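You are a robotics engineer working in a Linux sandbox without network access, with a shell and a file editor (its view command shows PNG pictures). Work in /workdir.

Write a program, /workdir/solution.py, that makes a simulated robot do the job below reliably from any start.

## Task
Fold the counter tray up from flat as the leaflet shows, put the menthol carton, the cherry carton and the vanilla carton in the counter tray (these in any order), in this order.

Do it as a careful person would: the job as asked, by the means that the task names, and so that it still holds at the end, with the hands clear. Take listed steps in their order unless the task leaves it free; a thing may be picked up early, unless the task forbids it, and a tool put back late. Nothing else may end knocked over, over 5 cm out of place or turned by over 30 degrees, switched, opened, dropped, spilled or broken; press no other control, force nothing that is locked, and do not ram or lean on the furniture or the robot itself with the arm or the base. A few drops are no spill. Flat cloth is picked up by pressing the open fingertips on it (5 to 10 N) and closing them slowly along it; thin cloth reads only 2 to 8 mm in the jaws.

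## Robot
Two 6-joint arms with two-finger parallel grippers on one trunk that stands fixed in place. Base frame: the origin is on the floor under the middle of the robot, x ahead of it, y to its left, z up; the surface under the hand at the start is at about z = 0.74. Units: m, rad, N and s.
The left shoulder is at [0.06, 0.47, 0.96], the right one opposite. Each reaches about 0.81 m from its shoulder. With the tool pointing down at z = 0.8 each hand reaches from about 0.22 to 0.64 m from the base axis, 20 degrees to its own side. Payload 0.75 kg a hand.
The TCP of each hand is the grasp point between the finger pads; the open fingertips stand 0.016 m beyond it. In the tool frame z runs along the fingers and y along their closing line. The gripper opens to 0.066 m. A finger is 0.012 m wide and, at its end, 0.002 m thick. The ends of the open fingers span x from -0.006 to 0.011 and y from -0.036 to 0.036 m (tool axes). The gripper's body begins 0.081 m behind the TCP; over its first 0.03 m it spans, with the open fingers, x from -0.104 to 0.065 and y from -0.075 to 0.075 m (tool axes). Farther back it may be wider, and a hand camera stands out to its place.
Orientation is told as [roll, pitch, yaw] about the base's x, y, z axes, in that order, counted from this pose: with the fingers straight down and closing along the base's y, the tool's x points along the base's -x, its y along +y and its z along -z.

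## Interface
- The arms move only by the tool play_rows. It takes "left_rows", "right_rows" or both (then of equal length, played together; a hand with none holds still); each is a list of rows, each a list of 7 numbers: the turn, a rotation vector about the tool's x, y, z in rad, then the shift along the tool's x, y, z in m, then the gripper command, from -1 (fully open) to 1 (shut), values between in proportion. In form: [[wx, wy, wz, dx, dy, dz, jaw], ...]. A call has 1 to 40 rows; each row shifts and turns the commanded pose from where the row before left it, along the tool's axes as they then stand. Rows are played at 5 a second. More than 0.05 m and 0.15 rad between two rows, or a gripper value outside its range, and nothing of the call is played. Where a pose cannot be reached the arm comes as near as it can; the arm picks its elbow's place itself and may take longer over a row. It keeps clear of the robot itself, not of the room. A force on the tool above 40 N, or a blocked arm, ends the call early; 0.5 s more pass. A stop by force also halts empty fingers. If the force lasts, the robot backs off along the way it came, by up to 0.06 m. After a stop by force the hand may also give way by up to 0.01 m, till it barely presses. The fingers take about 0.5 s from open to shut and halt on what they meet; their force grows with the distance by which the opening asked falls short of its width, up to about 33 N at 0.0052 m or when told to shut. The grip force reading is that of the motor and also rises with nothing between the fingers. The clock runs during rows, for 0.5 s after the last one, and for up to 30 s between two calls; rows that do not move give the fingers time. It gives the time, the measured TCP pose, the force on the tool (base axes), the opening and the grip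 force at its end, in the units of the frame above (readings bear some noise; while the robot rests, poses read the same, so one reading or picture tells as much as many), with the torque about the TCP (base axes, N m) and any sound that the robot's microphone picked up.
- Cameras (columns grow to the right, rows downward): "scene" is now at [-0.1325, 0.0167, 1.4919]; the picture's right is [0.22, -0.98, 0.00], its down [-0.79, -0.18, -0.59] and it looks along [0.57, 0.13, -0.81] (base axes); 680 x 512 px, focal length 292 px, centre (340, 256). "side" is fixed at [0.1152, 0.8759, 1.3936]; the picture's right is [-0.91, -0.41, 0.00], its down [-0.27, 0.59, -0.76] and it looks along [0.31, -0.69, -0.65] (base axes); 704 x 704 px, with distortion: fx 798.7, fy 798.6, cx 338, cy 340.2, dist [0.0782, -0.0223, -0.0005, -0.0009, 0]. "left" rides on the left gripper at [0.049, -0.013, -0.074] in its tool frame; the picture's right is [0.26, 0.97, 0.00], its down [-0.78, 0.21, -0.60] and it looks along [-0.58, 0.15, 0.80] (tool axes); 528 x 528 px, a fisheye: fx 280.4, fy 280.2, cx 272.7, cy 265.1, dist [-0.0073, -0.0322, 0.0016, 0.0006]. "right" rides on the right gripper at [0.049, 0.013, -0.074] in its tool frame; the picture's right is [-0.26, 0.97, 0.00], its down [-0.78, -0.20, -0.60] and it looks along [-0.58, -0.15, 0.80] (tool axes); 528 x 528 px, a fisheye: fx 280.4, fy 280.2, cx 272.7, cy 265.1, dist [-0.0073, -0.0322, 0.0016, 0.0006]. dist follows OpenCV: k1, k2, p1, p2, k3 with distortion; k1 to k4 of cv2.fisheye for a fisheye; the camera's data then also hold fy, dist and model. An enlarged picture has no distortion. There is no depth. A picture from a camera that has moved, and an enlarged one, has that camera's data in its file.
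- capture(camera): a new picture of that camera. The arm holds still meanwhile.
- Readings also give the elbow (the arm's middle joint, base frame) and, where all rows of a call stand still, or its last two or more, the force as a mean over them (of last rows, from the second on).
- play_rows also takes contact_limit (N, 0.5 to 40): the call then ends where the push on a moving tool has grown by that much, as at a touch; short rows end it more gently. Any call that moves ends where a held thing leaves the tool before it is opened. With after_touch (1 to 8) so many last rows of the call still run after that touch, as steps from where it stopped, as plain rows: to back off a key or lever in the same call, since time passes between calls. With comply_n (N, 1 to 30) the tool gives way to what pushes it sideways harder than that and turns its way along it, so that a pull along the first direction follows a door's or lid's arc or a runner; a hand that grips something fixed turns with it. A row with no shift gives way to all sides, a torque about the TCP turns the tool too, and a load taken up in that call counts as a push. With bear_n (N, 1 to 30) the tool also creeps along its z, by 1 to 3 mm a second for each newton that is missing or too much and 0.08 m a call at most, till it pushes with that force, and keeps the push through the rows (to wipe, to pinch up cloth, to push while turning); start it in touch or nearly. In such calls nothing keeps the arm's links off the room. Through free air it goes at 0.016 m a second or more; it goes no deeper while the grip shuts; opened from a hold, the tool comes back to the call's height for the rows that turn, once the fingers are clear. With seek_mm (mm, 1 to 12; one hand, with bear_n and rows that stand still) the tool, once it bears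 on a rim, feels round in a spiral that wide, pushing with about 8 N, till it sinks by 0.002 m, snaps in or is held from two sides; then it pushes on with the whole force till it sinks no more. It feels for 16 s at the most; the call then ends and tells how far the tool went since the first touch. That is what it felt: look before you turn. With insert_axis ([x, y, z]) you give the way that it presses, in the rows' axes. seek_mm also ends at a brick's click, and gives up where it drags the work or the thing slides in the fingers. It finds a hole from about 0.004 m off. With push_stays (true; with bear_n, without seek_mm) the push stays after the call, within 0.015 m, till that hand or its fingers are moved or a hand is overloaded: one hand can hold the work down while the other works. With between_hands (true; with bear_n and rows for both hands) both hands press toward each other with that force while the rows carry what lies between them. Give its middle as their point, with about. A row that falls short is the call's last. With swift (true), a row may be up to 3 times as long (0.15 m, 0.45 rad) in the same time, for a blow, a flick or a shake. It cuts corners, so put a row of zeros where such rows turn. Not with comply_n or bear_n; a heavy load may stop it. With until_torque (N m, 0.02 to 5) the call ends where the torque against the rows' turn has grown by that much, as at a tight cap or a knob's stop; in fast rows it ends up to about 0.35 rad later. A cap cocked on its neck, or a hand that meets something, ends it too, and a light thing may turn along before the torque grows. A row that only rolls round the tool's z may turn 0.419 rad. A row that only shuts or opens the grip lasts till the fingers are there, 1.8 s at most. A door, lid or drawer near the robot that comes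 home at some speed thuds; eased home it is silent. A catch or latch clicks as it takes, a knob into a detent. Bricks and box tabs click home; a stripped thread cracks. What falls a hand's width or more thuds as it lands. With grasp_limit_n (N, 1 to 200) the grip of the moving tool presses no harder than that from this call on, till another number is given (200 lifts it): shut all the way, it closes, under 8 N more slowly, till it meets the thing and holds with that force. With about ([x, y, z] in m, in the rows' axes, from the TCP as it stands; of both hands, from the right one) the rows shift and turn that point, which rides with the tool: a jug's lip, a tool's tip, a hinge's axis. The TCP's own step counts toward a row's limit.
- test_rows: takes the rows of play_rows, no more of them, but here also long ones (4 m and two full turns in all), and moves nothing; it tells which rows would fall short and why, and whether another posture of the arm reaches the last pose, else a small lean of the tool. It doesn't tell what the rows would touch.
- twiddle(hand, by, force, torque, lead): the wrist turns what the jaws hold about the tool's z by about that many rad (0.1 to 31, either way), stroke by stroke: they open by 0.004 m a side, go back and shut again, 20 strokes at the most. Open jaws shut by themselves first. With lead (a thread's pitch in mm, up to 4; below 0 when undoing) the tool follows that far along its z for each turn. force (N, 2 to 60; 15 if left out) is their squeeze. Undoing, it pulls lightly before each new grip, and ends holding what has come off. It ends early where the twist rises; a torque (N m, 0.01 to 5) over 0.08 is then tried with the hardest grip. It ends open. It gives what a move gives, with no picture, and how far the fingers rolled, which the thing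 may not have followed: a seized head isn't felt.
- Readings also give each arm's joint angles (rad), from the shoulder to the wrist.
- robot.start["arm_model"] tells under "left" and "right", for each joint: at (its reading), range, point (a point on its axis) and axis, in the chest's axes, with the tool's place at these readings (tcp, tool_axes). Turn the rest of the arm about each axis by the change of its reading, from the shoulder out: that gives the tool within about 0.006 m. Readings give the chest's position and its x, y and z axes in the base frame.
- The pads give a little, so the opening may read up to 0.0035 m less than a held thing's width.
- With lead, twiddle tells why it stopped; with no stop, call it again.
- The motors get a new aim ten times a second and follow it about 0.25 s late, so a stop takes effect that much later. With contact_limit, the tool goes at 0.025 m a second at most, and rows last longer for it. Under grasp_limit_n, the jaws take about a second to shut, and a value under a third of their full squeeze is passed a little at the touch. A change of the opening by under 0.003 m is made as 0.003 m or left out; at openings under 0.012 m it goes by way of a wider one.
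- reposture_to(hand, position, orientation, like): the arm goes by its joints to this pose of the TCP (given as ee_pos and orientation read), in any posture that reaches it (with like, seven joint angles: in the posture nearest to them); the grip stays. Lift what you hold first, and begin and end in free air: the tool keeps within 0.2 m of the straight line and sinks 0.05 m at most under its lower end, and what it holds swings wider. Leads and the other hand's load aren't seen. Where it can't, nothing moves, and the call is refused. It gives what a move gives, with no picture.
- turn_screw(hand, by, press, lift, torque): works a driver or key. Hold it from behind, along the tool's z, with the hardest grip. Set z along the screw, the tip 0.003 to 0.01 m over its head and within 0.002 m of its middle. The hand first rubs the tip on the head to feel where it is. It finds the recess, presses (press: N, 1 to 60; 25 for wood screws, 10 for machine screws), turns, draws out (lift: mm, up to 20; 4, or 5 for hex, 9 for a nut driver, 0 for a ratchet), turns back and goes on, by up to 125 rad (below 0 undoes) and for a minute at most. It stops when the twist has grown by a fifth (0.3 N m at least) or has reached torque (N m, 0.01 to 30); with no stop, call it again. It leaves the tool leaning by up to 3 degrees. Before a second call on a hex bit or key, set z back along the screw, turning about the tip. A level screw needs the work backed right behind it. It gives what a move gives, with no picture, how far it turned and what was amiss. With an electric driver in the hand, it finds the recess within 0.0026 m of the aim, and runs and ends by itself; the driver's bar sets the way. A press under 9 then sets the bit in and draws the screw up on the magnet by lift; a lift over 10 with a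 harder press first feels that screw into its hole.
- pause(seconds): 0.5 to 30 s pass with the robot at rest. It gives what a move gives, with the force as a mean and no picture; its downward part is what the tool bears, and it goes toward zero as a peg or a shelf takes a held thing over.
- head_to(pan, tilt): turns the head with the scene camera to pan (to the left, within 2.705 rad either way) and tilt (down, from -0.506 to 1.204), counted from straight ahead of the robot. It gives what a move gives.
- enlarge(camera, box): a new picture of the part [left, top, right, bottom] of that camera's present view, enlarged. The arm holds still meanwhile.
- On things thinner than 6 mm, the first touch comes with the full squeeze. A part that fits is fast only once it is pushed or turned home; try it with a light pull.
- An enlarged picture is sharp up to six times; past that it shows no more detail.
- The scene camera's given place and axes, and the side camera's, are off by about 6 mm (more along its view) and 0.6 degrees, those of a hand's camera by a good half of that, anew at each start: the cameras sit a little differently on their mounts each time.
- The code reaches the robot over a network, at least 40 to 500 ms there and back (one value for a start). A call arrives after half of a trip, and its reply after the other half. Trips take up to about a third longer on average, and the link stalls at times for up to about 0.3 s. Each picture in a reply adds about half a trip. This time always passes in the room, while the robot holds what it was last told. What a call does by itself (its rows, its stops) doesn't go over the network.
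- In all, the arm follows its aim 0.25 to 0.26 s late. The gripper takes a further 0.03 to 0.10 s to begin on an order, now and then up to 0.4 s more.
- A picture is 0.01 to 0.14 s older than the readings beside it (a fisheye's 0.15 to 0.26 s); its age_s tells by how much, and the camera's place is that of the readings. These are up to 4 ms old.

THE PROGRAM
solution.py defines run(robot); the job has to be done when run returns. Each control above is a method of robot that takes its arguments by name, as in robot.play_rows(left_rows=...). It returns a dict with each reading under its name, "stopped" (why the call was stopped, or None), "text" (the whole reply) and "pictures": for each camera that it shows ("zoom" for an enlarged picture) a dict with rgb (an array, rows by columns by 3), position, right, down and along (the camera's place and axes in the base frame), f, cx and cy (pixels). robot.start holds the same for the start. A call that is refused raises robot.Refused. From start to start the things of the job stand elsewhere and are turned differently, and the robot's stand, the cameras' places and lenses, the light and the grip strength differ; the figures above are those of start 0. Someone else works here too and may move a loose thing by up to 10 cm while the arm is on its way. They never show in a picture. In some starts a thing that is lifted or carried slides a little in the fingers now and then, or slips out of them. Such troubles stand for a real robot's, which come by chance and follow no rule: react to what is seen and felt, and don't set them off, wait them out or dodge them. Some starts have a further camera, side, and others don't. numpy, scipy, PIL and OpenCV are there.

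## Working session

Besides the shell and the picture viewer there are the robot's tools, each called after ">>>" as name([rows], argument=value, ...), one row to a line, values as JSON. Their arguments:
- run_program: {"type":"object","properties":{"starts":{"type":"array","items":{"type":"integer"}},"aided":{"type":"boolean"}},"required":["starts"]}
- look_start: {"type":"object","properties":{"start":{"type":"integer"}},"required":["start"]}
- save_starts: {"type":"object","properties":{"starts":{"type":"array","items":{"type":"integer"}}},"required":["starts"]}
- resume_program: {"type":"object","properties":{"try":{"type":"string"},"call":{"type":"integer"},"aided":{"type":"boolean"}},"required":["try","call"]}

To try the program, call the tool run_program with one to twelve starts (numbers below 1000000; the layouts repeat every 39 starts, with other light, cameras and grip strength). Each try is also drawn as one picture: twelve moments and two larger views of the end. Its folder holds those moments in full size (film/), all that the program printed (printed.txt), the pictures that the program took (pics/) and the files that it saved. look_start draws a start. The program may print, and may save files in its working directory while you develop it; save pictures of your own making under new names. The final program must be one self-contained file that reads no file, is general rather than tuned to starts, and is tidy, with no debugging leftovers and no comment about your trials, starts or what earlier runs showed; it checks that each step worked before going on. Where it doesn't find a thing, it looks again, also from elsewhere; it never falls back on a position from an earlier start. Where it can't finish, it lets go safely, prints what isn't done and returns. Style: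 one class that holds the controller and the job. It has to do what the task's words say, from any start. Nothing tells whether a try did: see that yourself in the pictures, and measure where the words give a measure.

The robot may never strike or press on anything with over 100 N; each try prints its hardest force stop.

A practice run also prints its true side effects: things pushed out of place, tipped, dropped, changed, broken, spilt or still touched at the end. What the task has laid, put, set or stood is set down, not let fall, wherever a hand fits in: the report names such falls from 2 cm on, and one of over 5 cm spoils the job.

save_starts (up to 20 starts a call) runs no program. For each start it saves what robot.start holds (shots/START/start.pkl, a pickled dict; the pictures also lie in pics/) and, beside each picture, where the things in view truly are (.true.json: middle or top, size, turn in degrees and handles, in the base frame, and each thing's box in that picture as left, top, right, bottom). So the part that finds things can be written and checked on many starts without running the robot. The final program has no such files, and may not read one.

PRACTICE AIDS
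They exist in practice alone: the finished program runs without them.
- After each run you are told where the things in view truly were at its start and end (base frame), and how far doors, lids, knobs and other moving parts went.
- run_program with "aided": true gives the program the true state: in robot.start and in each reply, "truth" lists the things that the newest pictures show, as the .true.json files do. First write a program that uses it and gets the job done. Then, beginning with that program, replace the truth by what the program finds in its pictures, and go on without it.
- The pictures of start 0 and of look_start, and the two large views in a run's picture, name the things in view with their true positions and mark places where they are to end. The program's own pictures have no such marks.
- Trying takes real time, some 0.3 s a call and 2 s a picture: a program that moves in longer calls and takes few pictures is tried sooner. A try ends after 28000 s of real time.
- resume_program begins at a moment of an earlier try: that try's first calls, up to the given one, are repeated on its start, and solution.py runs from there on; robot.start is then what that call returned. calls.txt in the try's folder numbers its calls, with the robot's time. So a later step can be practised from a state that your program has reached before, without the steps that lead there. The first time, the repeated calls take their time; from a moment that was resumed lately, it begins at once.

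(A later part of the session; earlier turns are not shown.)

```bash
cd /workdir; cat lib0.py kin.py ctl.py ops.py mk.py patch_log.py
```

```text
import numpy as np, time, json, pickle
from scipy.spatial.transform import Rotation as Rot
np.set_printoptions(precision=4, suppress=True, linewidth=200)
R0=np.diag([-1.,1,-1])
def rpy2R(o): return Rot.from_euler('xyz',o).as_matrix()@R0
def R2rpy(R): return Rot.from_matrix(R@R0).as_euler('xyz')
def rv(v): return Rot.from_rotvec(v).as_matrix()
def logR(R): return Rot.from_matrix(R).as_rotvec()
def unit(v): v=np.asarray(v,float); return v/np.linalg.norm(v)
def frame(z,y):
    z=unit(z); y=np.asarray(y,float); y=unit(y-z*(y@z)); return np.column_stack([np.cross(y,z),y,z])
class Bot:
    def __init__(s,robot):
        s.r=robot; s.last=robot.start; s.truth=robot.start.get('truth')
        s.cmd={h:s.pose(h) for h in ('left','right')}
        s.jaw={h:1-2*s.last[h+'_finger_gap']/0.066 for h in s.cmd}
        s.jaw={h:float(np.clip(v,-1,1)) for h,v in s.jaw.items()}
    def pose(s,h): return np.array(s.last[h+'_ee_pos']),rpy2R(s.last[h+'_orientation'])
    def upd(s,r):
        if 'left_ee_pos' in r: s.last=r
        s.truth=r.get('truth')
        for l in r['text'].split('\n'):
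            if not l.startswith(('t:','left_','right_','chest','head pan','left joints allow','right joints allow','taken','stops so far')) and 'times; it has' not in l: print('   >>',l)
        return r
    def show(s,tag,hs=('left','right')):
        o=f'{tag} t={s.last["t"]}'
        for h in hs:
            p,R=s.pose(h); c,C=s.cmd[h]
            o+=f' | {h[0]} p={p} e={np.round((p-c)*1000,1)} a={np.round(np.degrees(logR(R@C.T)),1)} F={s.last[h+"_force"]} g={s.last[h+"_finger_gap"]}'
        print(o)
    def play(s,paths,**kw):
        n=max(len(v) for v in paths.values())
        rows={}
        for h,v in paths.items():
            v=list(v)+[v[-1]]*(n-len(v)); p,R=s.cmd[h]; rr=[]
            for q,Q,j in v:
                rr.append([*map(float,logR(R.T@Q)),*map(float,R.T@(q-p)),float(j)]); p,R=q,Q
            rows[h]=rr; s.cmd[h]=(p,R); s.jaw[h]=v[-1][2]
        for i in range(0,n,40):
            r=s.upd(s.r.play_rows(**{h+'_rows':rr[i:i+40] for h,rr in rows.items()},**kw))
            if r['stopped']: break
        return r
    def line(s,h,p=None,R=None,jaw=None,step=0.03,astep=0.12,n=None,frm=None):
        p0,Q0=(frm or s.cmd[h])[:2]; p=p0 if p is None else np.asarray(p,float); R=Q0 if R is None else R
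        jaw=s.jaw[h] if jaw is None else jaw
        w=logR(Q0.T@R)
        n=n or max(1,int(np.ceil(max(np.linalg.norm(p-p0)/step,np.linalg.norm(w)/astep))))
        return [(p0+(p-p0)*k/n,Q0@rv(w*k/n),jaw) for k in range(1,n+1)]
    def go(s,h,p=None,R=None,jaw=None,step=0.03,astep=0.12,n=None,**kw):
        return s.play({h:s.line(h,p,R,jaw,step,astep,n)},**kw)
    def cap(s,c): return s.upd(s.r.capture(camera=c))['pictures'][c]
    def zoom(s,c,box): return s.upd(s.r.enlarge(camera=c,box=[int(b) for b in box]))['pictures']['zoom']
    def thing(s,n):
        for t in s.truth or []:
            if t['name']==n: return t
    def angles(s):
        t=s.thing('counter tray')
        return ((str(t['centre'])+f" yaw {t['yaw']} tilt {t['tilt']} ") if t else '')+' '.join(''.join(w[0] for w in t['name'].split()[2:])+f"={t['now']:.0f}" for t in sorted(s.truth,key=lambda t:t['name']) if 'now' in t)
    def zoom_at(s,c,p,half):
        pic=s.r.start['pictures'].get(c) if not hasattr(s,'pics') or c not in s.pics else s.pics[c]
        d=np.asarray(p)-pic['position']; z=d@pic['along']
        x=pic['cx']+pic['f']*(d@pic['right'])/z; y=pic['cy']+pic['f']*(d@pic['down'])/z; w=pic['f']*half/z
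        H,W=pic['rgb'].shape[:2]
        return s.zoom(c,[max(0,x-w),max(0,y-w*H/W),min(W,x+w),min(H,y+w*H/W)])
def Rx(a): c,s=np.cos(a),np.sin(a); return np.array([[1,0,0],[0,c,-s],[0,s,c]])
def Ry(a): c,s=np.cos(a),np.sin(a); return np.array([[c,0,s],[0,1,0],[-s,0,c]])
def Rz(a): c,s=np.cos(a),np.sin(a); return np.array([[c,-s,0],[s,c,0],[0,0,1]])
SG={'left':-1,'right':1}
L1=np.hypot(0.3,0.06); A1=np.arctan2(0.06,0.3); L2=0.3; L3=0.2
PERM=np.array([[0,0,1],[0,1,0],[-1,0,0.]])
QLO=np.array([-3.054,-1.815,0.035,-3.054,-1.83,-3.054]); QHI=np.array([3.054,1.2217,3.107,3.054,2.199,3.054])
def shoulder(h): return np.array([0.06,-0.47*SG[h],0.96])
def fk(h,q):
    s=SG[h]; A=Rz(s*q[0]); e=shoulder(h)+A@Ry(q[1]+A1)@[0,0,L1]; F=A@Ry(q[1]+q[2]-np.pi/2); w=e+F[:,0]*L2
    R=F@Rx(s*q[3])@Ry(q[4])@Rx(s*q[5])@PERM
    return w+L3*R[:,2],R,e,w
def ik(h,p,R):
    s=SG[h]; w=p-L3*R[:,2]-shoulder(h); az=np.arctan2(w[1],w[0]); r=np.hypot(w[0],w[1]); d=np.hypot(r,w[2])
    if d>L1+L2-1e-4: return None
    el=np.arctan2(w[2],r); q2=np.pi/2-el-np.arccos((L1**2+d*d-L2**2)/(2*L1*d))-A1
    pit=-el+np.arccos((L2**2+d*d-L1**2)/(2*L2*d))
    G=(Rz(az)@Ry(pit)).T@R@PERM.T
    return np.array([s*az,q2,pit-q2+np.pi/2,s*np.arctan2(G[1,0],-G[2,0]),np.arccos(np.clip(G[0,0],-1,1)),s*np.arctan2(G[0,1],G[0,2])])
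def q6(q7): return np.delete(np.array(q7),2)
from scipy.optimize import least_squares
Z=np.array([0,0,1.]); TABLE=0.74
def grav(h,q):
    def E(q):
        p,R,e,w=fk(h,q); return 9.81*(0.8*e[2]*0.6+0.9*(e[2]+w[2])/2+0.9*(w+0.085*R[:,2]-0.012*R[:,0])[2])
    e0=E(q); return np.array([(E(q+d*1e-6)-e0)/1e-6 for d in np.eye(6)])
def jac(h,q):
    p,R,_,_=fk(h,q); J=[]
    for d in np.eye(6):
        p2,R2,_,_=fk(h,q+d*1e-6); W=R2@R.T; J.append(np.r_[p2-p,W[2,1],W[0,2],W[1,0]]/1e-6)
    return np.array(J).T
def finger_edges(gap):
    P=[];T=[];N=[]; y=gap/2
    for sg in(-1,1):
        for p0,d,ts,n in (((.008,y+.0021,.01575),(.204,.422,-1),np.linspace(.003,.028,12),(0,1,0)),((.008,y,.01575),(-.0098,0,0),np.linspace(.2,.8,5),(0,-1,0)),((-.0018,y,.01575),(-.352,.096,-1),np.linspace(.004,.05,12),(0,-1,0))):
            for k in ts: P.append((np.array(p0)+k*np.array(d))*[1,sg,1]); T.append(unit(d)*[1,sg,1]); N.append(np.array(n)*[1,sg,1])
    return np.array(P),np.array(T),np.array(N)
def fit_mount(pic,gap,c,Rc):
    P,T,N=finger_edges(gap); L=cv2.GaussianBlur(pic['rgb'].astype('f4').max(2),(0,0),0.7); x=np.zeros(6)
    px=lambda P,x:proj(pic,(P-c-x[:3])@(rv(x[3:])@Rc))
    Pi=np.zeros((6,6)); Pi[:3,:3]=Rc@np.diag(1/np.array([.003,.003,.006])**2)@Rc.T; Pi[3:,3:]=np.eye(3)/.004**2
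    for rg in (25,20,12,8,4,3):
        uv=px(P,x); t=px(P+T*1e-4,x)-uv; t/=np.linalg.norm(t,axis=1)[:,None]; n=np.c_[t[:,1],-t[:,0]]; n*=np.sign(((px(P+N*1e-4,x)-uv)*n).sum(1))[:,None]
        s=np.arange(-rg-3,rg+3.1,0.5); a=np.nan_to_num(samp(L,uv[:,None]+s[None,:,None]*n[:,None]))
        g=(a[:,8:-4]-a[:,4:-8])*(a[:,:-12]<75); ss=s[6:-6]; k=np.clip(g.argmax(1),2,len(ss)-3); i=np.arange(len(k))
        ww=np.stack([g[i,k+d] for d in range(-2,3)],1); ww=np.maximum(ww-0.6*ww.max(1,keepdims=True),0)+1e-9
        tg=uv+(ss[k]+0.5*(ww*np.arange(-2,3)).sum(1)/ww.sum(1))[:,None]*n; ok=g[i,k]>15; sc=max(0.5,rg/8)
        for it in range(3):
            res=lambda x:((px(P,x)-tg)*n).sum(1)/sc
            r=res(x); J=np.column_stack([(res(x+d*1e-6)-r)/1e-6 for d in np.eye(6)]); w=ok/(1+r*r)
            H=J.T@(J*w[:,None])+Pi; x=x-np.linalg.solve(H,J.T@(w*r)+Pi@x)
    return x,H,int((ok&(np.abs(r)<2)).sum())
class Stop(Exception): pass
class Arm:
    def __init__(s,h,start):
        s.h=h; s.off=np.zeros(6); s.mx=np.zeros(6); s.jaw=-1.
        p,R=np.array(start[h+'_ee_pos']),rpy2R(start[h+'_orientation']); c,Rc=cam_of(start['pictures'][h])
        s.mount=(R.T@(c-p),R.T@Rc); s.read(start); s.qc=s.q.copy(); s.qd=s.q.copy()
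        s.bias=np.array([[0,0,0,3,2,-2],[0]*6],float).T*1e-3
        s.cov=np.array([np.diag([a,b])**2 for a,b in zip((2,3,3,3,3,4),(1,2,1.5,1,1,1))])*1e-6
    def read(s,r):
        h=s.h; s.rp,s.rR=np.array(r[h+'_ee_pos']),rpy2R(r[h+'_orientation']); s.q=ik(h,s.rp,s.rR); s.gap=r[h+'_finger_gap']; s.F=np.array(r[h+'_force']); s.grip=r[h+'_finger_force']
    def pose(s,q=None): return fk(s.h,(s.q if q is None else q)+s.off)[:2]
    def want(s): return s.pose(s.qd)
    def cam(s,q=None,off=None,mx=None):
        mx=s.mx if mx is None else mx
        p,R=fk(s.h,(s.q if q is None else q)+(s.off if off is None else off))[:2]
        return p+R@(s.mount[0]+mx[:3]),R@rv(mx[3:])@s.mount[1]
    def band(s,q,tau=0):
        G=grav(s.h,q)+tau
        return (np.array([7,2.8,2.2,9,8,30])*G)*1e-3+s.bias[:,0],(np.array([3,10,3,3,4,3])+np.array([1,1.3,1.1,1,1,0])*np.abs(G))*1e-3+s.bias[:,1]
    def plan(s,path,free):
        q=(s.q if free else s.qd).copy(); qc=s.qc.copy(); rows=[]; s.run=np.zeros(6); s.travel=0
        for p,R,jaw,*ex in path:
            qd=ik(s.h,p,R)
            if qd is None: raise Stop('out of reach %s %s'%(s.h,p))
            qd=qd-s.off; tau=jac(s.h,qd).T@np.r_[ex[0],np.cross(ex[1]-p,ex[0])] if ex else np.zeros(6)
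            c,f=s.band(qd,tau); d=qd-q; d=np.where(np.abs(d)>4e-4,d,(tau-getattr(s,'tau',0))*1e-3*(np.abs(tau-getattr(s,'tau',0))>0.4)); s.tau=tau; mv=np.abs(d)>4e-4; s.travel+=np.abs(d).max()
            s.run=np.where(mv,np.where(d*s.run>0,s.run+d,d),s.run)
            q=np.where(mv,qd,q); qn=np.where(mv,qd+c+np.sign(d)*f,np.clip(qc,q+c-f,q+c+f))
            if (qn>QHI).any() or (qn<QLO).any(): print('LIMIT',s.h,qn); qn=np.clip(qn,QLO,QHI)
            rows.append((qn,jaw)); qc=qn
        s.qd=qd
        return rows
    def learn(s):
        c,f=s.band(s.q); e=s.qc-s.q; s.res=e-c-np.sign(s.run)*f
        for j in range(6):
            s.cov[j,0,0]+=min(s.travel,1)*0.003**2
            if abs(s.run[j])>0.012 and abs(s.res[j])<0.02:
                a=np.array([1,np.sign(s.run[j])]); k=s.cov[j]@a/(a@s.cov[j]@a+0.002**2); s.bias[j]+=k*s.res[j]; s.cov[j]-=np.outer(k,a@s.cov[j])
def lin(a,b,jaw,step=0.03,astep=0.11,n=None):
    w=logR(a[1].T@b[1]); n=n or max(1,int(np.ceil(max(np.linalg.norm(b[0]-a[0])/step,np.linalg.norm(w)/astep))))
    return [(a[0]+(b[0]-a[0])*k/n,a[1]@rv(w*k/n),jaw) for k in range(1,n+1)]
def jaw_of(gap): return float(np.clip(1-2*gap/0.066,-1,1))
def tcp(tip,R,y=0.): return np.asarray(tip)-R@[0.003,y,0.01575]
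class Ctl:
    def __init__(s,robot,state=None):
        s.r=robot; s.truth=robot.start.get('truth'); s.last=robot.start
        s.n=0
        if state:
            s.__dict__.update(state); s.arm={}
            for h,d in state['arm'].items(): s.arm[h]=Arm.__new__(Arm); s.arm[h].__dict__.update(d)
            return
        s.pics={c:{**p,'rgb':np.zeros(p['rgb'].shape[:2]+(0,))} for c,p in robot.start['pictures'].items()}
        s.arm={h:Arm(h,robot.start) for h in SG}; s.views=[]; s.mfit={}
        for h,a in s.arm.items():
            x,H,n=fit_mount(robot.start['pictures'][h],a.gap,*a.mount); a.mx=x; s.mfit[h]=(x,np.linalg.cholesky(H).T); print('mount',h,np.round(x*1e3,1),n)
        for h,a in s.arm.items():
            p=np.array([0.34,-0.25*SG[h],1.02]); a.qc=ik(h,p,R0)
            s.upd(robot.reposture_to(hand=h,position=p.tolist(),orientation=[0,0,0],like=np.insert(a.qc,2,0).tolist())); a.qd=a.q.copy()
    def mark(s,tag): s.save(f'state_{tag}.pkl'); print('MARK',tag,s.n)
    def save(s,name='state.pkl'):
        d={k:v for k,v in s.__dict__.items() if k not in('r','truth','last','arm')}; d['arm']={h:a.__dict__ for h,a in s.arm.items()}; pickle.dump(d,open(name,'wb'))
    def upd(s,r):
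        s.n+=1
        if 'left_ee_pos' in r:
            s.last=r
            for a in s.arm.values(): a.read(r)
        s.truth=r.get('truth')
        for l in r['text'].split('\n'):
            if not l.startswith(('t:','left_','right_','chest','head pan','left joints allow','right joints allow','taken','stops so far')) and 'times; it has' not in l: print('   >>',l)
        return r
    def play(s,paths,free=True,**kw):
        n=max(len(v) for v in paths.values()); P={h:s.arm[h].plan(list(v)+[v[-1]]*(n-len(v)),free) for h,v in paths.items()}
        rows={h:[] for h in P}; prev={h:s.arm[h].qc for h in P}
        for k in range(n):
            A={h:fk(h,prev[h])[:2] for h in P}; B={h:fk(h,P[h][k][0])[:2] for h in P}; m=max(len(lin(A[h],B[h],0,0.049,0.148)) for h in P)
            for h in P:
                p,R=A[h]
                for p2,R2,j in lin(A[h],B[h],P[h][k][1],n=m): rows[h].append([*map(float,logR(R.T@R2)),*map(float,R.T@(p2-p)),float(j)]); p,R=p2,R2
                prev[h]=P[h][k][0]; s.arm[h].jaw=P[h][k][1]
        for h in P: s.arm[h].qc=prev[h]
        for i in range(0,len(rows[h]),40):
            r=s.upd(s.r.play_rows(**{h+'_rows':rr[i:i+40] for h,rr in rows.items()},**kw))
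            if r['stopped'] or 'out of reach' in r['text']:
                for h in P: a=s.arm[h]; a.qc=a.q.copy(); a.qd=a.q.copy(); a.tau=0
                s.show('STOPPED'); print(s.angles())
                if 'contact_limit' not in kw: raise Stop('stopped')
                return r
        if free:
            for h in P: s.arm[h].learn()
        return r
    def to(s,h,p=None,R=None,jaw=None,step=0.03,astep=0.11,n=None):
        a=s.arm[h]; w=a.want(); return lin(w,(w[0] if p is None else np.asarray(p,float),w[1] if R is None else R),a.jaw if jaw is None else jaw,step,astep,n)
    def jto(s,h,p,R,jaw=None):
        a=s.arm[h]; q0=a.qd+a.off; q1=ik(h,p,R); n=int(np.ceil(np.abs(q1-q0).max()/0.09))+1; w=a.want()[0]
        return [(w+(p-w)*k/n,fk(h,q0+(q1-q0)*k/n)[1],a.jaw if jaw is None else jaw) for k in range(1,n+1)]
    def go(s,h,p=None,R=None,jaw=None,step=0.03,astep=0.11,n=None,free=True,**kw): return s.play({h:s.to(h,p,R,jaw,step,astep,n)},free,**kw)
    def cap(s,c): return s.upd(s.r.capture(camera=c))['pictures'][c]
    def zoom(s,c,box): return s.upd(s.r.enlarge(camera=c,box=[int(b) for b in box]))['pictures']['zoom']
    thing=Bot.thing; angles=Bot.angles; zoom_at=Bot.zoom_at
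    def show(s,tag,hs=SG):
        o=f'{tag} t={s.last["t"]}'
        for h in hs:
            a=s.arm[h]; p,R=a.pose(); c,C=a.want(); tip=s.loc(p+R@[0.003,0,0.01575])*1e3
            o+=f' | {h[0]} tip={np.round(tip,1)} e={np.round((p-c)*1000,1)} a={np.degrees(np.linalg.norm(logR(R@C.T))):.1f} F={a.F} g={a.gap*1e3:.1f} {a.grip}'
        print(o)
    def W(s,u,v,z): return np.array([s.tray[0],s.tray[1],TABLE])+Rz(s.tray[2])@[u,v,z]
    def D(s,u,v,z): return Rz(s.tray[2])@[u,v,z]
    def loc(s,p): return Rz(s.tray[2]).T@(p-s.W(0,0,0))
    def view(s,h):
        pic=s.cap(h); a=s.arm[h]; c,Rc=a.cam(); T=Rz(s.tray[2])
        c2,R2,n,med,sd=fit_flat(pic,s.loc(c),T.T@Rc); print('view',h,n,round(med,2),np.round((c2-s.loc(c))*1e3,1))
        if n>90: s.views.append((h,a.q.copy(),c2,R2))
    def solve(s):
        def f(x):
            o=[]; T=Rz(x[26]); C=np.array([x[24],x[25],TABLE])
            for h,q,c,Rc in s.views:
                k=12*(h=='right'); p,R=s.arm[h].cam(q,x[k:k+6],x[k+6:k+12]); o+=[*(T.T@(p-C)-c)/0.001,*logR(T.T@R@Rc.T)/0.004]
            for k,h in zip((0,12),SG): o+=[*x[k:k+6]/np.array([.015,.015,.015,.04,.04,.04]),*s.mfit[h][1]@(x[k+6:k+12]-s.mfit[h][0])]
            return np.r_[o,(x[24:]-s.tray)/0.02]
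        r=least_squares(f,np.r_[np.concatenate([np.r_[a.off,a.mx] for a in s.arm.values()]),s.tray]); x=r.x
        for k,a in zip((0,12),s.arm.values()): a.off=x[k:k+6]; a.mx=x[k+6:k+12]; print('off',np.round(np.degrees(a.off),2),np.round(a.mx*1e3,1))
        s.tray=x[24:]; print('tray',s.tray,'res',np.round(r.fun[:6*len(s.views)].reshape(-1,6).std(0),2))
< truncated lines 239-324 >
...-15,-30,-42):
        b.play({h2:[C(y,F=6) for y in np.linspace(p,x,4)[1:]]},free=False); p=x; look(b,f'over {x}',[h2],pic='side' if x==-42 else 0)
    b.play({h2:[C(y) for y in np.linspace(p,15,10)[1:]]+[C(15,g=0.025)]*2+[C(15,r_,0.025) for r_ in (.04,.06,.08,.1)]},free=False); look(b,'done',[h2],pic='side')
    b.tray=b.tray_now(); b.mark(f'wall{sv}')
def local(b,h,apply=True):
    a=b.arm[h]
    if not hasattr(a,'off0'): a.off0=a.off.copy()
    pic=b.cap(h); c,Rc=a.cam(off=a.off0); T=Rz(b.tray[2]); dbg=[]
    c2,R2,n,med,sd=fit_flat(pic,b.loc(c),T.T@Rc,dbg=dbg); cv2.imwrite(f'fit{b.n}.png',dbg[0])
    p,R=fk(h,a.q+a.off0)[:2]; W=T@R2@Rc.T; w=logR(W); d=b.W(*c2)+W@(p-c)-p
    print('local',h,n,round(med,2),'d',np.round(d*1e3,1),'w',np.round(np.degrees(w),2),'sd',np.round(sd*1e3,1))
    if not apply or n<40: return
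    J=jac(h,a.q+a.off0); S=np.diag([1,1,1,.1,.1,.1]); A=S@J
    a.off=a.off0+np.linalg.solve(A.T@A+1e-5*np.eye(6),A.T@S@np.array([0,0,d[2],w[0],w[1],0]))
    c,Rc=a.cam(); yaw=logR(Rc@R2.T)[2]; b.tray=np.r_[(c-Rz(yaw)@c2)[:2],yaw]
def hold(b,h,pt,Rs,y,f,jaw,**kw):
    return b.play({h:[(tcp(pt,R,y),R,jaw,-Z*f,pt) for R in Rs]},free=False,**kw)
def pinch(b,h,u,sv,vin,th0,steps,first=False,P=22,low=0.055,far=False):
    a=b.arm[h]; out=(0,sv,0); T=lambda th:tool(b,out,-th,0,(SG[h],0,0))[0]; sy=tool(b,out,0,0,(SG[h],0,0))[1]; yi=-sy*0.033
    tip=lambda z:b.W(u,sv*vin,0.003+z)
    if far: b.play({h:b.jto(h,tcp(tip(0.06),T(th0),yi),T(th0),-1)})
    if first: b.go(h,tcp(tip(0.025),T(th0),yi),T(th0),-1,step=0.012); local(b,h)
    pt,f=press(b,h,tip(0),T(th0),P,yi)
    N0=steps[0][1]; jaws(b,h,1,2,grasp_limit_n=N0); look(b,'closed',[h])
    t0=th0; ok=True
    for th,N in steps:
        yi=-sy*(a.gap/2+0.002); p,R=a.pose(); pt=p+R@[0.003,yi,0.01575] if th==steps[0][0] or low<0.05 else pt
        hold(b,h,pt,[T(x) for x in np.linspace(t0,th,4)[1:]],yi,f,1,**({'grasp_limit_n':N} if N!=N0 else {})); t0=th; N0=N; look(b,f'tilt {th}',[h])
        if a.gap<low: ok=False; break
    if ok: b.zoom_at('side',b.W(u,sv*0.06,0.03),0.15)
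    p,R=a.pose(); a.qd=a.q.copy(); j=jaw_of(min(a.gap+0.004,0.066))
    b.play({h:[(p+Z*0.002,R,j),(p+Z*0.004,R,j),(p+Z*0.004,R,-1),(p+Z*0.004,R,-1)]+lin((p+Z*0.004,R),(p+Z*0.05,T(0)),-1,astep=0.08)},grasp_limit_n=200,free=False); look(b,'up',[h])
    return ok
def feas(h,path,m=0.06):
    for p,R,*_ in path:
        q=ik(h,p,R)
        if q is None or (q>QHI-m).any() or (q<QLO+m).any() or q[4]<0.15: return False
    return True
def sidelean(h,fun,opts=(0,5,10,15,20,25,30,35,40)):
    for s in opts:
        if feas(h,fun(s)): print('side lean',h,s); return s
    raise Stop('no lean '+h)
def holder(b,h,u,v,P,y=(0,1,0),a=0,smin=0):
    inw=(SG[h],0,0); T=lambda s:tool(b,y,a,-s,inw)[0]
    s=sidelean(h,lambda s:[(tcp(b.W(u,v,z),T(s)),T(s)) for z in (0,0.05)],range(smin,41,5)); R=T(s)
    b.play({h:b.jto(h,tcp(b.W(u,v,0.06),R),R,0.98)})
    pt,f=press(b,h,b.W(u,v,0.003),R,P); p,R=b.arm[h].want()
    return lambda F=np.zeros(3):(p,R,0.98,-Z*f+F,pt)
def e2(b,u,v,z): return b.W(u,v,z)
def nearwall(b,hp,hh,u,uh,top=55):
    a=b.arm[hp]; out=(0,1,0); inw=(SG[hp],0,0); g=0.04; sy=tool(b,out,0,0,inw)[1]; T=lambda al,s=0:tool(b,out,al,-s,inw)[0]; LE=0.1764
    dirv=lambda x:b.D(0,np.cos(D_(x)),np.sin(D_(x))); jw=jaw_of(g); U=b.D(0.3*(uh-u)/0.19,0,0)
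    b.play({hp:b.jto(hp,tcp(b.W(u,0.121,0.06),T(10),sy*g/2),T(10),jw)})
    b.go(hp,tcp(b.W(u,0.121,0.025),T(10),sy*g/2),step=0.012); local(b,hp)
    H=holder(b,hh,uh,-0.078,21,a=-5,smin=10)
    b.go(hp,tcp(b.W(u,0.120,0.008),T(10),sy*g/2),step=0.012); b.go(hp,tcp(b.W(u,0.120,-0.002),T(10),sy*g/2),step=0.004,free=False); look(b,'beside')
    a.qd=a.q.copy(); p0,R=a.pose(); z0=b.loc(p0+R@[0.003,sy*g/2,0.01575])[2]; C=b.W(u,-VC,z0+0.0003)
    def fold(psi,chi,s,F=0,gap=0.,jaw=1):
        R=T(90-chi,s); t=b.W(u,-VC,z0+0.0015)+dirv(psi)*2*VC+dirv(chi)*0.017; return (tcp(t,R,sy*gap/2),R,jaw,-Z*F,t)
    S=sidelean(hp,lambda s:[fold(0,133,s),fold(0,75,s),fold(45,50,s)])
    def P(psi,r,N,Tn,al=10,d=0,s=0):
        R=T(al,s); e=C+dirv(psi)*r; t=e+R[:,2]*d; return (tcp(t,R,sy*(g/2+0.096*d)),R,jw,-N*dirv(psi)+Tn*dirv(psi+90)+N*U,e)
    N=9; V=b.D(0,1,0)-U; g0=a.gap
    b.play({hp:[P(0,LE+.003,0,-1),P(0,LE,0,-2),P(0,LE-.001,N/2,-2),P(0,LE-.002,N,-3)],hh:[H(),H(),H(V*N/4),H(V*N/2)]},free=False); look(b,'push')
    while a.gap-g0<0.0015 and N<12:
        N+=1.5; b.play({hp:[P(0,LE-.002,N,-3)],hh:[H(V*N/2)]},free=False); look(b,f'push {N}')
    I=np.interp; p=0
    for x in (0.01,8,16,19,22,25,28,32,12):
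        xs=np.linspace(p,x,int(abs(x-p)/2.5)+2)[1:]
        b.play({hp:[P(y,LE-0.002,N,min(2.5,y*.2) if x>p else 0) for y in xs],hh:[H(V*N/2)]},free=False); p=x; look(b,f'lift {x}'); tipzoom(b,hp,sy*g/2,35)
        if b.thing('counter tray')['tilt']<x/3-1: raise Stop('slipped')
    b.play({hp:[P(10,LE,0,0),P(10,LE+.005,0,0),P(10,LE+.007,0,0)],hh:[H(V*N/4),H()]},free=False); look(b,'rest'); b.mark('rest')
    b.play({hp:[P(7,LE+.005,0,0,15,.004),P(7,LE+.004,0,0,20,.01),P(7,LE,0,0,20,.01)]},free=False); look(b,'under',pic='side'); p=7
    def L(x): n=I(x,[7,10,30,40],[0,4,4,0]); return P(x,LE-0.002*n/4,n,2.5,I(x,[7,15,45],[20,20,40]),I(x,[7,20,45],[.01,.012,.037]),I(x,[0,15,45],[0,0,S]))
    for x in (25,45):
        xs=np.linspace(p,x,int((x-p)/2.5)+2)[1:]
        b.play({hp:[L(y) for y in xs],hh:[H()]},free=False); p=x; look(b,f'lift {x}',pic='side' if x in(45,) else 0)
        if b.thing('counter tray')['tilt']<x/2: raise Stop('slipped')
    b.mark('lifted')
    b.play({hp:[(tcp(fold(45,47,S)[4],T(43,S),sy*(x/2-0.0015)),T(43,S),jaw_of(x)) for x in (0.03,0.02,0.012,0.005)]+[fold(45,47,S)]*3},free=False); look(b,'fork')
    b.play({hp:[fold(x,x+2,S) for x in np.linspace(45,top,5)[1:]]+[fold(x,x+2,S) for x in np.linspace(top,35,5)[1:]]},free=False); look(b,'top',pic='side')
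    B=b.arm[hh]; p,R=B.want(); b.play({hh:[(p+Z*0.002,R,0.98)]+lin((p,R),(p+Z*0.04+b.D(0,-0.015,0),R),0.98,0.012)},free=False); b.go(hh,b.W(-SG[hh]*0.2,-0.06,0.2)); look(b,'holder off')
    p=(35,37)
    for x in ((20,55),(0,75),(0,95),(0,115),(0,133)):
        b.play({hp:[fold(*y,S,I(y[1],[50,130],[2,9])) for y in np.linspace(p,x,6)[1:]]},free=False); p=x; look(b,f'fold {x}',[hp],pic='side' if x[1] in(75,133) else 0)
    b.play({hp:[fold(0,y,S,2) for y in np.linspace(133,70,12)[1:]]+[fold(0,70,S,jaw=jaw_of(0.024))]*2},free=False)
    b.go(hp,a.want()[0]+dirv(70)*0.06,step=0.015); look(b,'done',[hp],pic='side')
def farwall(b,h,u):
    a=b.arm[h]; out=(0,-1,0); inw=(SG[h],0,0); T=lambda th:tool(b,out,-th,0,inw)[0]; sy=tool(b,out,0,0,inw)[1]; yi=-sy*0.033
    tip=lambda z,v=0.053:b.W(u,-v,0.003+z)
    b.play({h:b.jto(h,tcp(tip(0.08),T(0),yi),T(0),-1)})
    pt,f=press(b,h,tip(0),T(0),20,yi)
    jaws(b,h,1,2,grasp_limit_n=11); look(b,'closed',[h])
    t0=0; p,R=a.pose(); pt=p+R@[0.003,-sy*a.gap/2,0.01575]
    for th in (14,28,42):
        hold(b,h,pt,[T(x) for x in np.linspace(t0,th,5)[1:]],-sy*(a.gap/2-0.001),f,1); t0=th; look(b,f'tilt {th}',[h],pic='side' if th==42 else 0)
    hold(b,h,pt,[T(x) for x in np.linspace(t0,15,6)[1:]],-sy*a.gap/2,f,1); look(b,'back',[h])
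    hold(b,h,pt,[T(15)]*2+[T(x) for x in (10,5,0)],yi,f*0.6,-1,grasp_limit_n=200); look(b,'open',[h]); b.mark('far1')
    p,R=a.pose(); pt=p+R@[0.003,yi,0.01575]
    for gs in ((.056,.05,.044,.038),(.032,.026,.02),(.014,.008,.003,0)):
        b.play({h:[(tcp(pt+b.D(0,-1,0)*np.interp(g,[0,.056],[.006,0])+Z*np.interp(g,[0,.02],[.004,0]),T(0),-sy*g/2),T(0),jaw_of(g),-Z*f*0.6,pt) for g in gs]},free=False); look(b,'close',[h])
    b.zoom_at('side',b.W(u,0,0.03),0.2)
    p,R=a.pose(); t=b.loc(p+R@[0.003,0,0.01575]); rho=t[2]-0.003; c=b.W(t[0],t[1],0.003)
    def fold(th,F,jaw=1): t=c+rho*(Z*np.cos(D_(th))+b.D(0,1,0)*np.sin(D_(th))); return (tcp(t,T(th)),T(th),jaw,-Z*F,t)
    t0=0
    for th in (20,39):
        b.play({h:[fold(x,7) for x in np.linspace(t0,th,5)[1:]]},free=False); t0=th; look(b,f'over {th}',[h],pic='side' if th==39 else 0)
    b.play({h:[fold(x,2) for x in np.linspace(t0,-5,9)[1:]]+[fold(-5,0,jaw_of(0.04))]*2},free=False)
    b.go(h,a.want()[0]+Z*0.07,step=0.015); look(b,'done',[h],pic='side')
def park(b,h): b.play({h:b.jto(h,np.array([0.36,-SG[h]*0.27,0.95]),R0)})
def ang(b,n): return b.thing('counter tray '+n)['now']
EAR=np.array([(0,51.6),(31.5,49.6),(56.5,35.9),(56.5,6.9),(52.9,3.2),(0,3)])/1000
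def inside(X,gap=0.):
    """depth of tool-frame points inside the shut fingers"""
    d=0.01575-X[...,2]; y=np.abs(X[...,1])-gap/2
    return np.min([d,0.008+0.204*d-X[...,0],X[...,0]+0.0018+0.352*d,0.0021+0.422*d-y],0)
def earpts(b,su,sv,phi,eps):
    w=np.array([0,sv*np.cos(phi),np.sin(phi)]); n=np.array([0,-sv*np.sin(phi),np.cos(phi)]); U=np.array([su,0,0.])
    e=U*np.cos(eps)+n*np.sin(eps); m=n*np.cos(eps)-U*np.sin(eps); O=np.array([su*0.11245,sv*VC,0.0015])-m*0.0015
    return (lambda s,h:b.W(0,0,0)+(O+np.multiply.outer(s,e)+np.multiply.outer(h,w))@Rz(b.tray[2]).T),b.D(*m)
def ear(b,h,su,sv,phi,R,top=128):
    S,Hh=np.meshgrid(np.linspace(0,0.0565,30),np.linspace(0,1,25)); Hh=0.003+Hh*(np.interp(S,EAR[:3,0],EAR[:3,1])-0.003)
    def P(eps,back=0):
        f,m=earpts(b,su,sv,D_(phi),D_(eps)); X=f(S.ravel(),Hh.ravel()); c=f(0.04,0.03); m=unit(m*[1,1,0])
        for t in np.arange(0,0.04,0.0005):
            if inside((X-tcp(c-m*t,R))@R).max()<0: break
        return (tcp(c-m*(t+back),R),R,0.98)
    p=P(0,0.012)[0]
    b.play({h:b.jto(h,p+Z*0.05,R,0.98)}); b.go(h,p,step=0.015)
    x0=0
    for x in (45,90,top):
        b.play({h:[P(y) for y in np.linspace(x0,x,6)]},free=False); x0=x; look(b,f'ear {x}',[h],pic='side' if x==top else 0)
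    b.play({h:[P(y) for y in np.linspace(top,60,6)[1:]]+[P(60,0.004)]+[(P(60,0.004)[0]+Z*z,R,0.98) for z in (.015,.035,.05)]},free=False); look(b,'ear done',[h])
def holdfloor(b,h,u,lean=20,P=20):
    R=tool(b,(-SG[h],0,0),lean,0,(0,-1,0))[0]
    b.play({h:b.jto(h,tcp(b.W(u,0,0.09),R),R,0.98)})
    pt,f=press(b,h,b.W(u,0,0.003),R,P); p,R=b.arm[h].want()
    return lambda F=np.zeros(3):(p,R,0.98,-Z*f+F,pt)
def flaplift(b,h,su,H,hh):
    a=b.arm[h]; out=(su,0,0); cam=(0,-1,0); g=0.04; sy=tool(b,out,0,0,cam)[1]; T=lambda al:tool(b,out,al,0,cam)[0]; jw=jaw_of(g); LE=0.1101
    dirv=lambda x:b.D(su*np.cos(D_(x)),0,np.sin(D_(x)))
    b.play({h:b.jto(h,tcp(b.W(su*0.232,0,0.09),T(10),sy*g/2),T(10),jw)})
    b.go(h,tcp(b.W(su*0.232,0,0.01),T(10),sy*g/2),step=0.012); b.go(h,tcp(b.W(su*0.231,0,-0.002),T(10),sy*g/2),step=0.004,free=False); look(b,'beside',[h])
    a.qd=a.q.copy(); p0,R=a.pose(); z0=b.loc(p0+R@[0.003,sy*g/2,0.01575])[2]; C=b.W(su*0.1159,0,z0+0.0003)
    def P(psi,r,N,Tn,al=10,d=0):
        R=T(al); e=C+dirv(psi)*r; t=e+R[:,2]*d; return (tcp(t,R,sy*(g/2+0.096*d)),R,jw,-N*dirv(psi)+Tn*dirv(psi+90),e)
    N=6; V=dirv(0); g0=a.gap
    b.play({h:[P(0,LE+.003,0,-1),P(0,LE,0,-2),P(0,LE-.001,N/2,-2),P(0,LE-.002,N,-3)],hh:[H(),H(),H(V*N/4),H(V*N/2)]},free=False); look(b,'push',[h]); p=0
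    for x in (15,32,14):
        b.play({h:[P(y,LE-0.002,N,min(1.5,y*.2)) for y in np.linspace(p,x,7)[1:]],hh:[H(V*N/2)]},free=False); p=x; look(b,f'lift {x}',[h])
    b.play({h:[P(12,LE,0,0),P(12,LE+.005,0,0),P(12,LE+.007,0,0)],hh:[H(V*N/4),H()]},free=False); look(b,'rest',[h])
    b.play({h:[P(8,LE+.006,0,0,15,.004),P(8,LE+.005,0,0,22,.01),P(8,LE,0,0,22,.01)]},free=False); look(b,'under',[h]); p=8
    I=np.interp
    for x in (35,60,85,100):
        b.play({h:[P(y,LE-0.002,I(y,[8,12,35,50],[0,3,3,0]),1.5,I(y,[8,50,85],[22,22,5]),I(y,[8,50],[.01,.02])) for y in np.linspace(p,x,7)[1:]]},free=False); p=x; look(b,f'lift {x}',[h],pic='side' if x in(60,100) else 0)
    b.play({h:[P(y,LE+0.001,0,0,I(y,[8,50,85],[22,22,5]),0.02) for y in np.linspace(p,45,7)[1:]]},free=False); b.go(h,a.want()[0]+dirv(60)*0.05); look(b,'let go',[h],pic='side')
def off(b,h,z=0.09):
    a=b.arm[h]; p,R=a.want(); b.play({h:[(p+Z*0.002,R,a.jaw)]+lin((p,R),(p+Z*z,R),a.jaw,0.015)},free=False)
def span(b,P1,P2,cam,F=0,w=0.002):
    """tips on P1 and P2"""
    y=unit(P1-P2); x=unit(np.cross(y,Z)); z=np.cross(x,y); z=z*-np.sign(z[2]); R=frame(z,y)
    if R[:,0]@cam>0: R=frame(z,-y)
    c=(P1+P2)/2; return (tcp(c,R),R,jaw_of(np.linalg.norm(P1-P2)-2*w),-Z*F,c)
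def holdears(b,h,su,phi=60,eps=64,F=12,du=0):
    s,hh=0.05,0.0395; q=s*np.sin(D_(eps)); u=su*(0.11245+s*np.cos(D_(eps)))+du; cam=b.D(su,0,0)
    C=lambda sv,ph:b.W(u,sv*(VC+hh*np.cos(D_(ph))-q*np.sin(D_(ph))),0.003+hh*np.sin(D_(ph))+q*np.cos(D_(ph)))
    def one(ph,tilt,dz=0,F=0): P1=C(1,ph)+Z*dz; return span(b,P1,P1+0.07*b.D(0,-np.cos(D_(tilt)),np.sin(D_(tilt))),cam,F)
    w=one(phi,12,0.03); b.play({h:b.jto(h,*w[:3])}); b.play({h:[one(phi,12,z) for z in (.02,.012,.006)]}); b.cap(h)
    b.play({h:[one(phi,12,0.002)]+[one(x,t,0,2) for x,t in zip(np.linspace(phi,80,6),np.linspace(12,15,6))]},free=False); look(b,'one',[h],pic='side'); b.cap(h)
    b.play({h:[one(80,11,0,3)]+[span(b,C(1,x),C(-1,y),cam,f) for x,y,f in zip(np.linspace(80,92,8),np.linspace(phi,92,8),np.linspace(3,F,8))]},free=False); look(b,'two',[h],pic='side'); b.cap(h)
def roll(b,h,su):
    a=b.arm[h]; out=(su,0,0); cam=(0,-1,0); sy=tool(b,out,0,0,cam)[1]; T=lambda al:tool(b,out,al,0,cam)[0]; I=np.interp
    dirv=lambda x:b.D(su*np.cos(D_(x)),0,np.sin(D_(x)))
    def chain(be,bend,r): return b.W(su*0.1159,0,0.0015)+dirv(be)*0.053+dirv(be+bend/2)*0.0067+dirv(be+bend)*r+dirv(be+bend-90)*0.0015
    def P(t,al,g,F=np.zeros(3)): R=T(al); return (tcp(t,R,-sy*(g/2+0.001)),R,jaw_of(g),F,t)
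    g=0.05; w=P(chain(30,0,0.035)+dirv(0)*0.01,35,g)
    b.play({h:b.jto(h,w[0]+Z*0.05+dirv(0)*0.02,*w[1:3])}); b.play({h:b.to(h,w[0],step=0.015)})
    b.play({h:[P(chain(x,0,0.035),35,g) for x in np.linspace(30,90,8)]},free=False); look(b,'up',[h],pic='side'); p=0
    for x in (30,60,90,115):
        b.play({h:[P(chain(90,y,0.035),I(y,[0,90,115],[35,30,15]),g,3*dirv(180+y)) for y in np.linspace(p,x,5)[1:]]},free=False); p=x; look(b,f'roll {x}',[h],pic='side' if x in (60,115) else 0)
    b.mark('rolled')
    for x in (140,160,180):
        b.play({h:[P(chain(90,y,0.035),I(y,[115,150],[15,0]),max(0.007,su*(0.1175*su-b.loc(chain(90,y,0.035))[0])+I(y,[115,140,180],[.008,.002,0])),3*dirv(180+y)*(y<150)) for y in np.linspace(p,x,5)[1:]]},free=False); p=x; look(b,f'roll {x}',[h],pic='side' if x in (160,) else 0)
    jaws(b,h,1,3); look(b,'pinch',[h],pic='side'); b.mark('pinched')
    jaws(b,h,jaw_of(0.03),3); look(b,'open',[h]); off(b,h)
import sys,base64,pickle,glob
# mk.py exp.py [run-prefix tag]
src=''.join(open(f).read() for f in ('patch_log.py','lib0.py','kin.py','vis0.py','ctl.py','ops.py',sys.argv[1]))
st='None'
if len(sys.argv)>2:
    d=glob.glob(f'runs/{sys.argv[2]}*')[0]; raw=open(f'{d}/state_{sys.argv[3]}.pkl','rb').read(); print(d,'call',pickle.loads(raw)['n'])
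    st=f'pickle.loads(__import__("base64").b64decode({base64.b64encode(raw)!r}))'
open('solution.py','w').write(src+f'\nSTATE={st}\n')
_LOG=open('log.txt','w')
_print=print
def print(*a): _print(*a,file=_LOG,flush=True)
```

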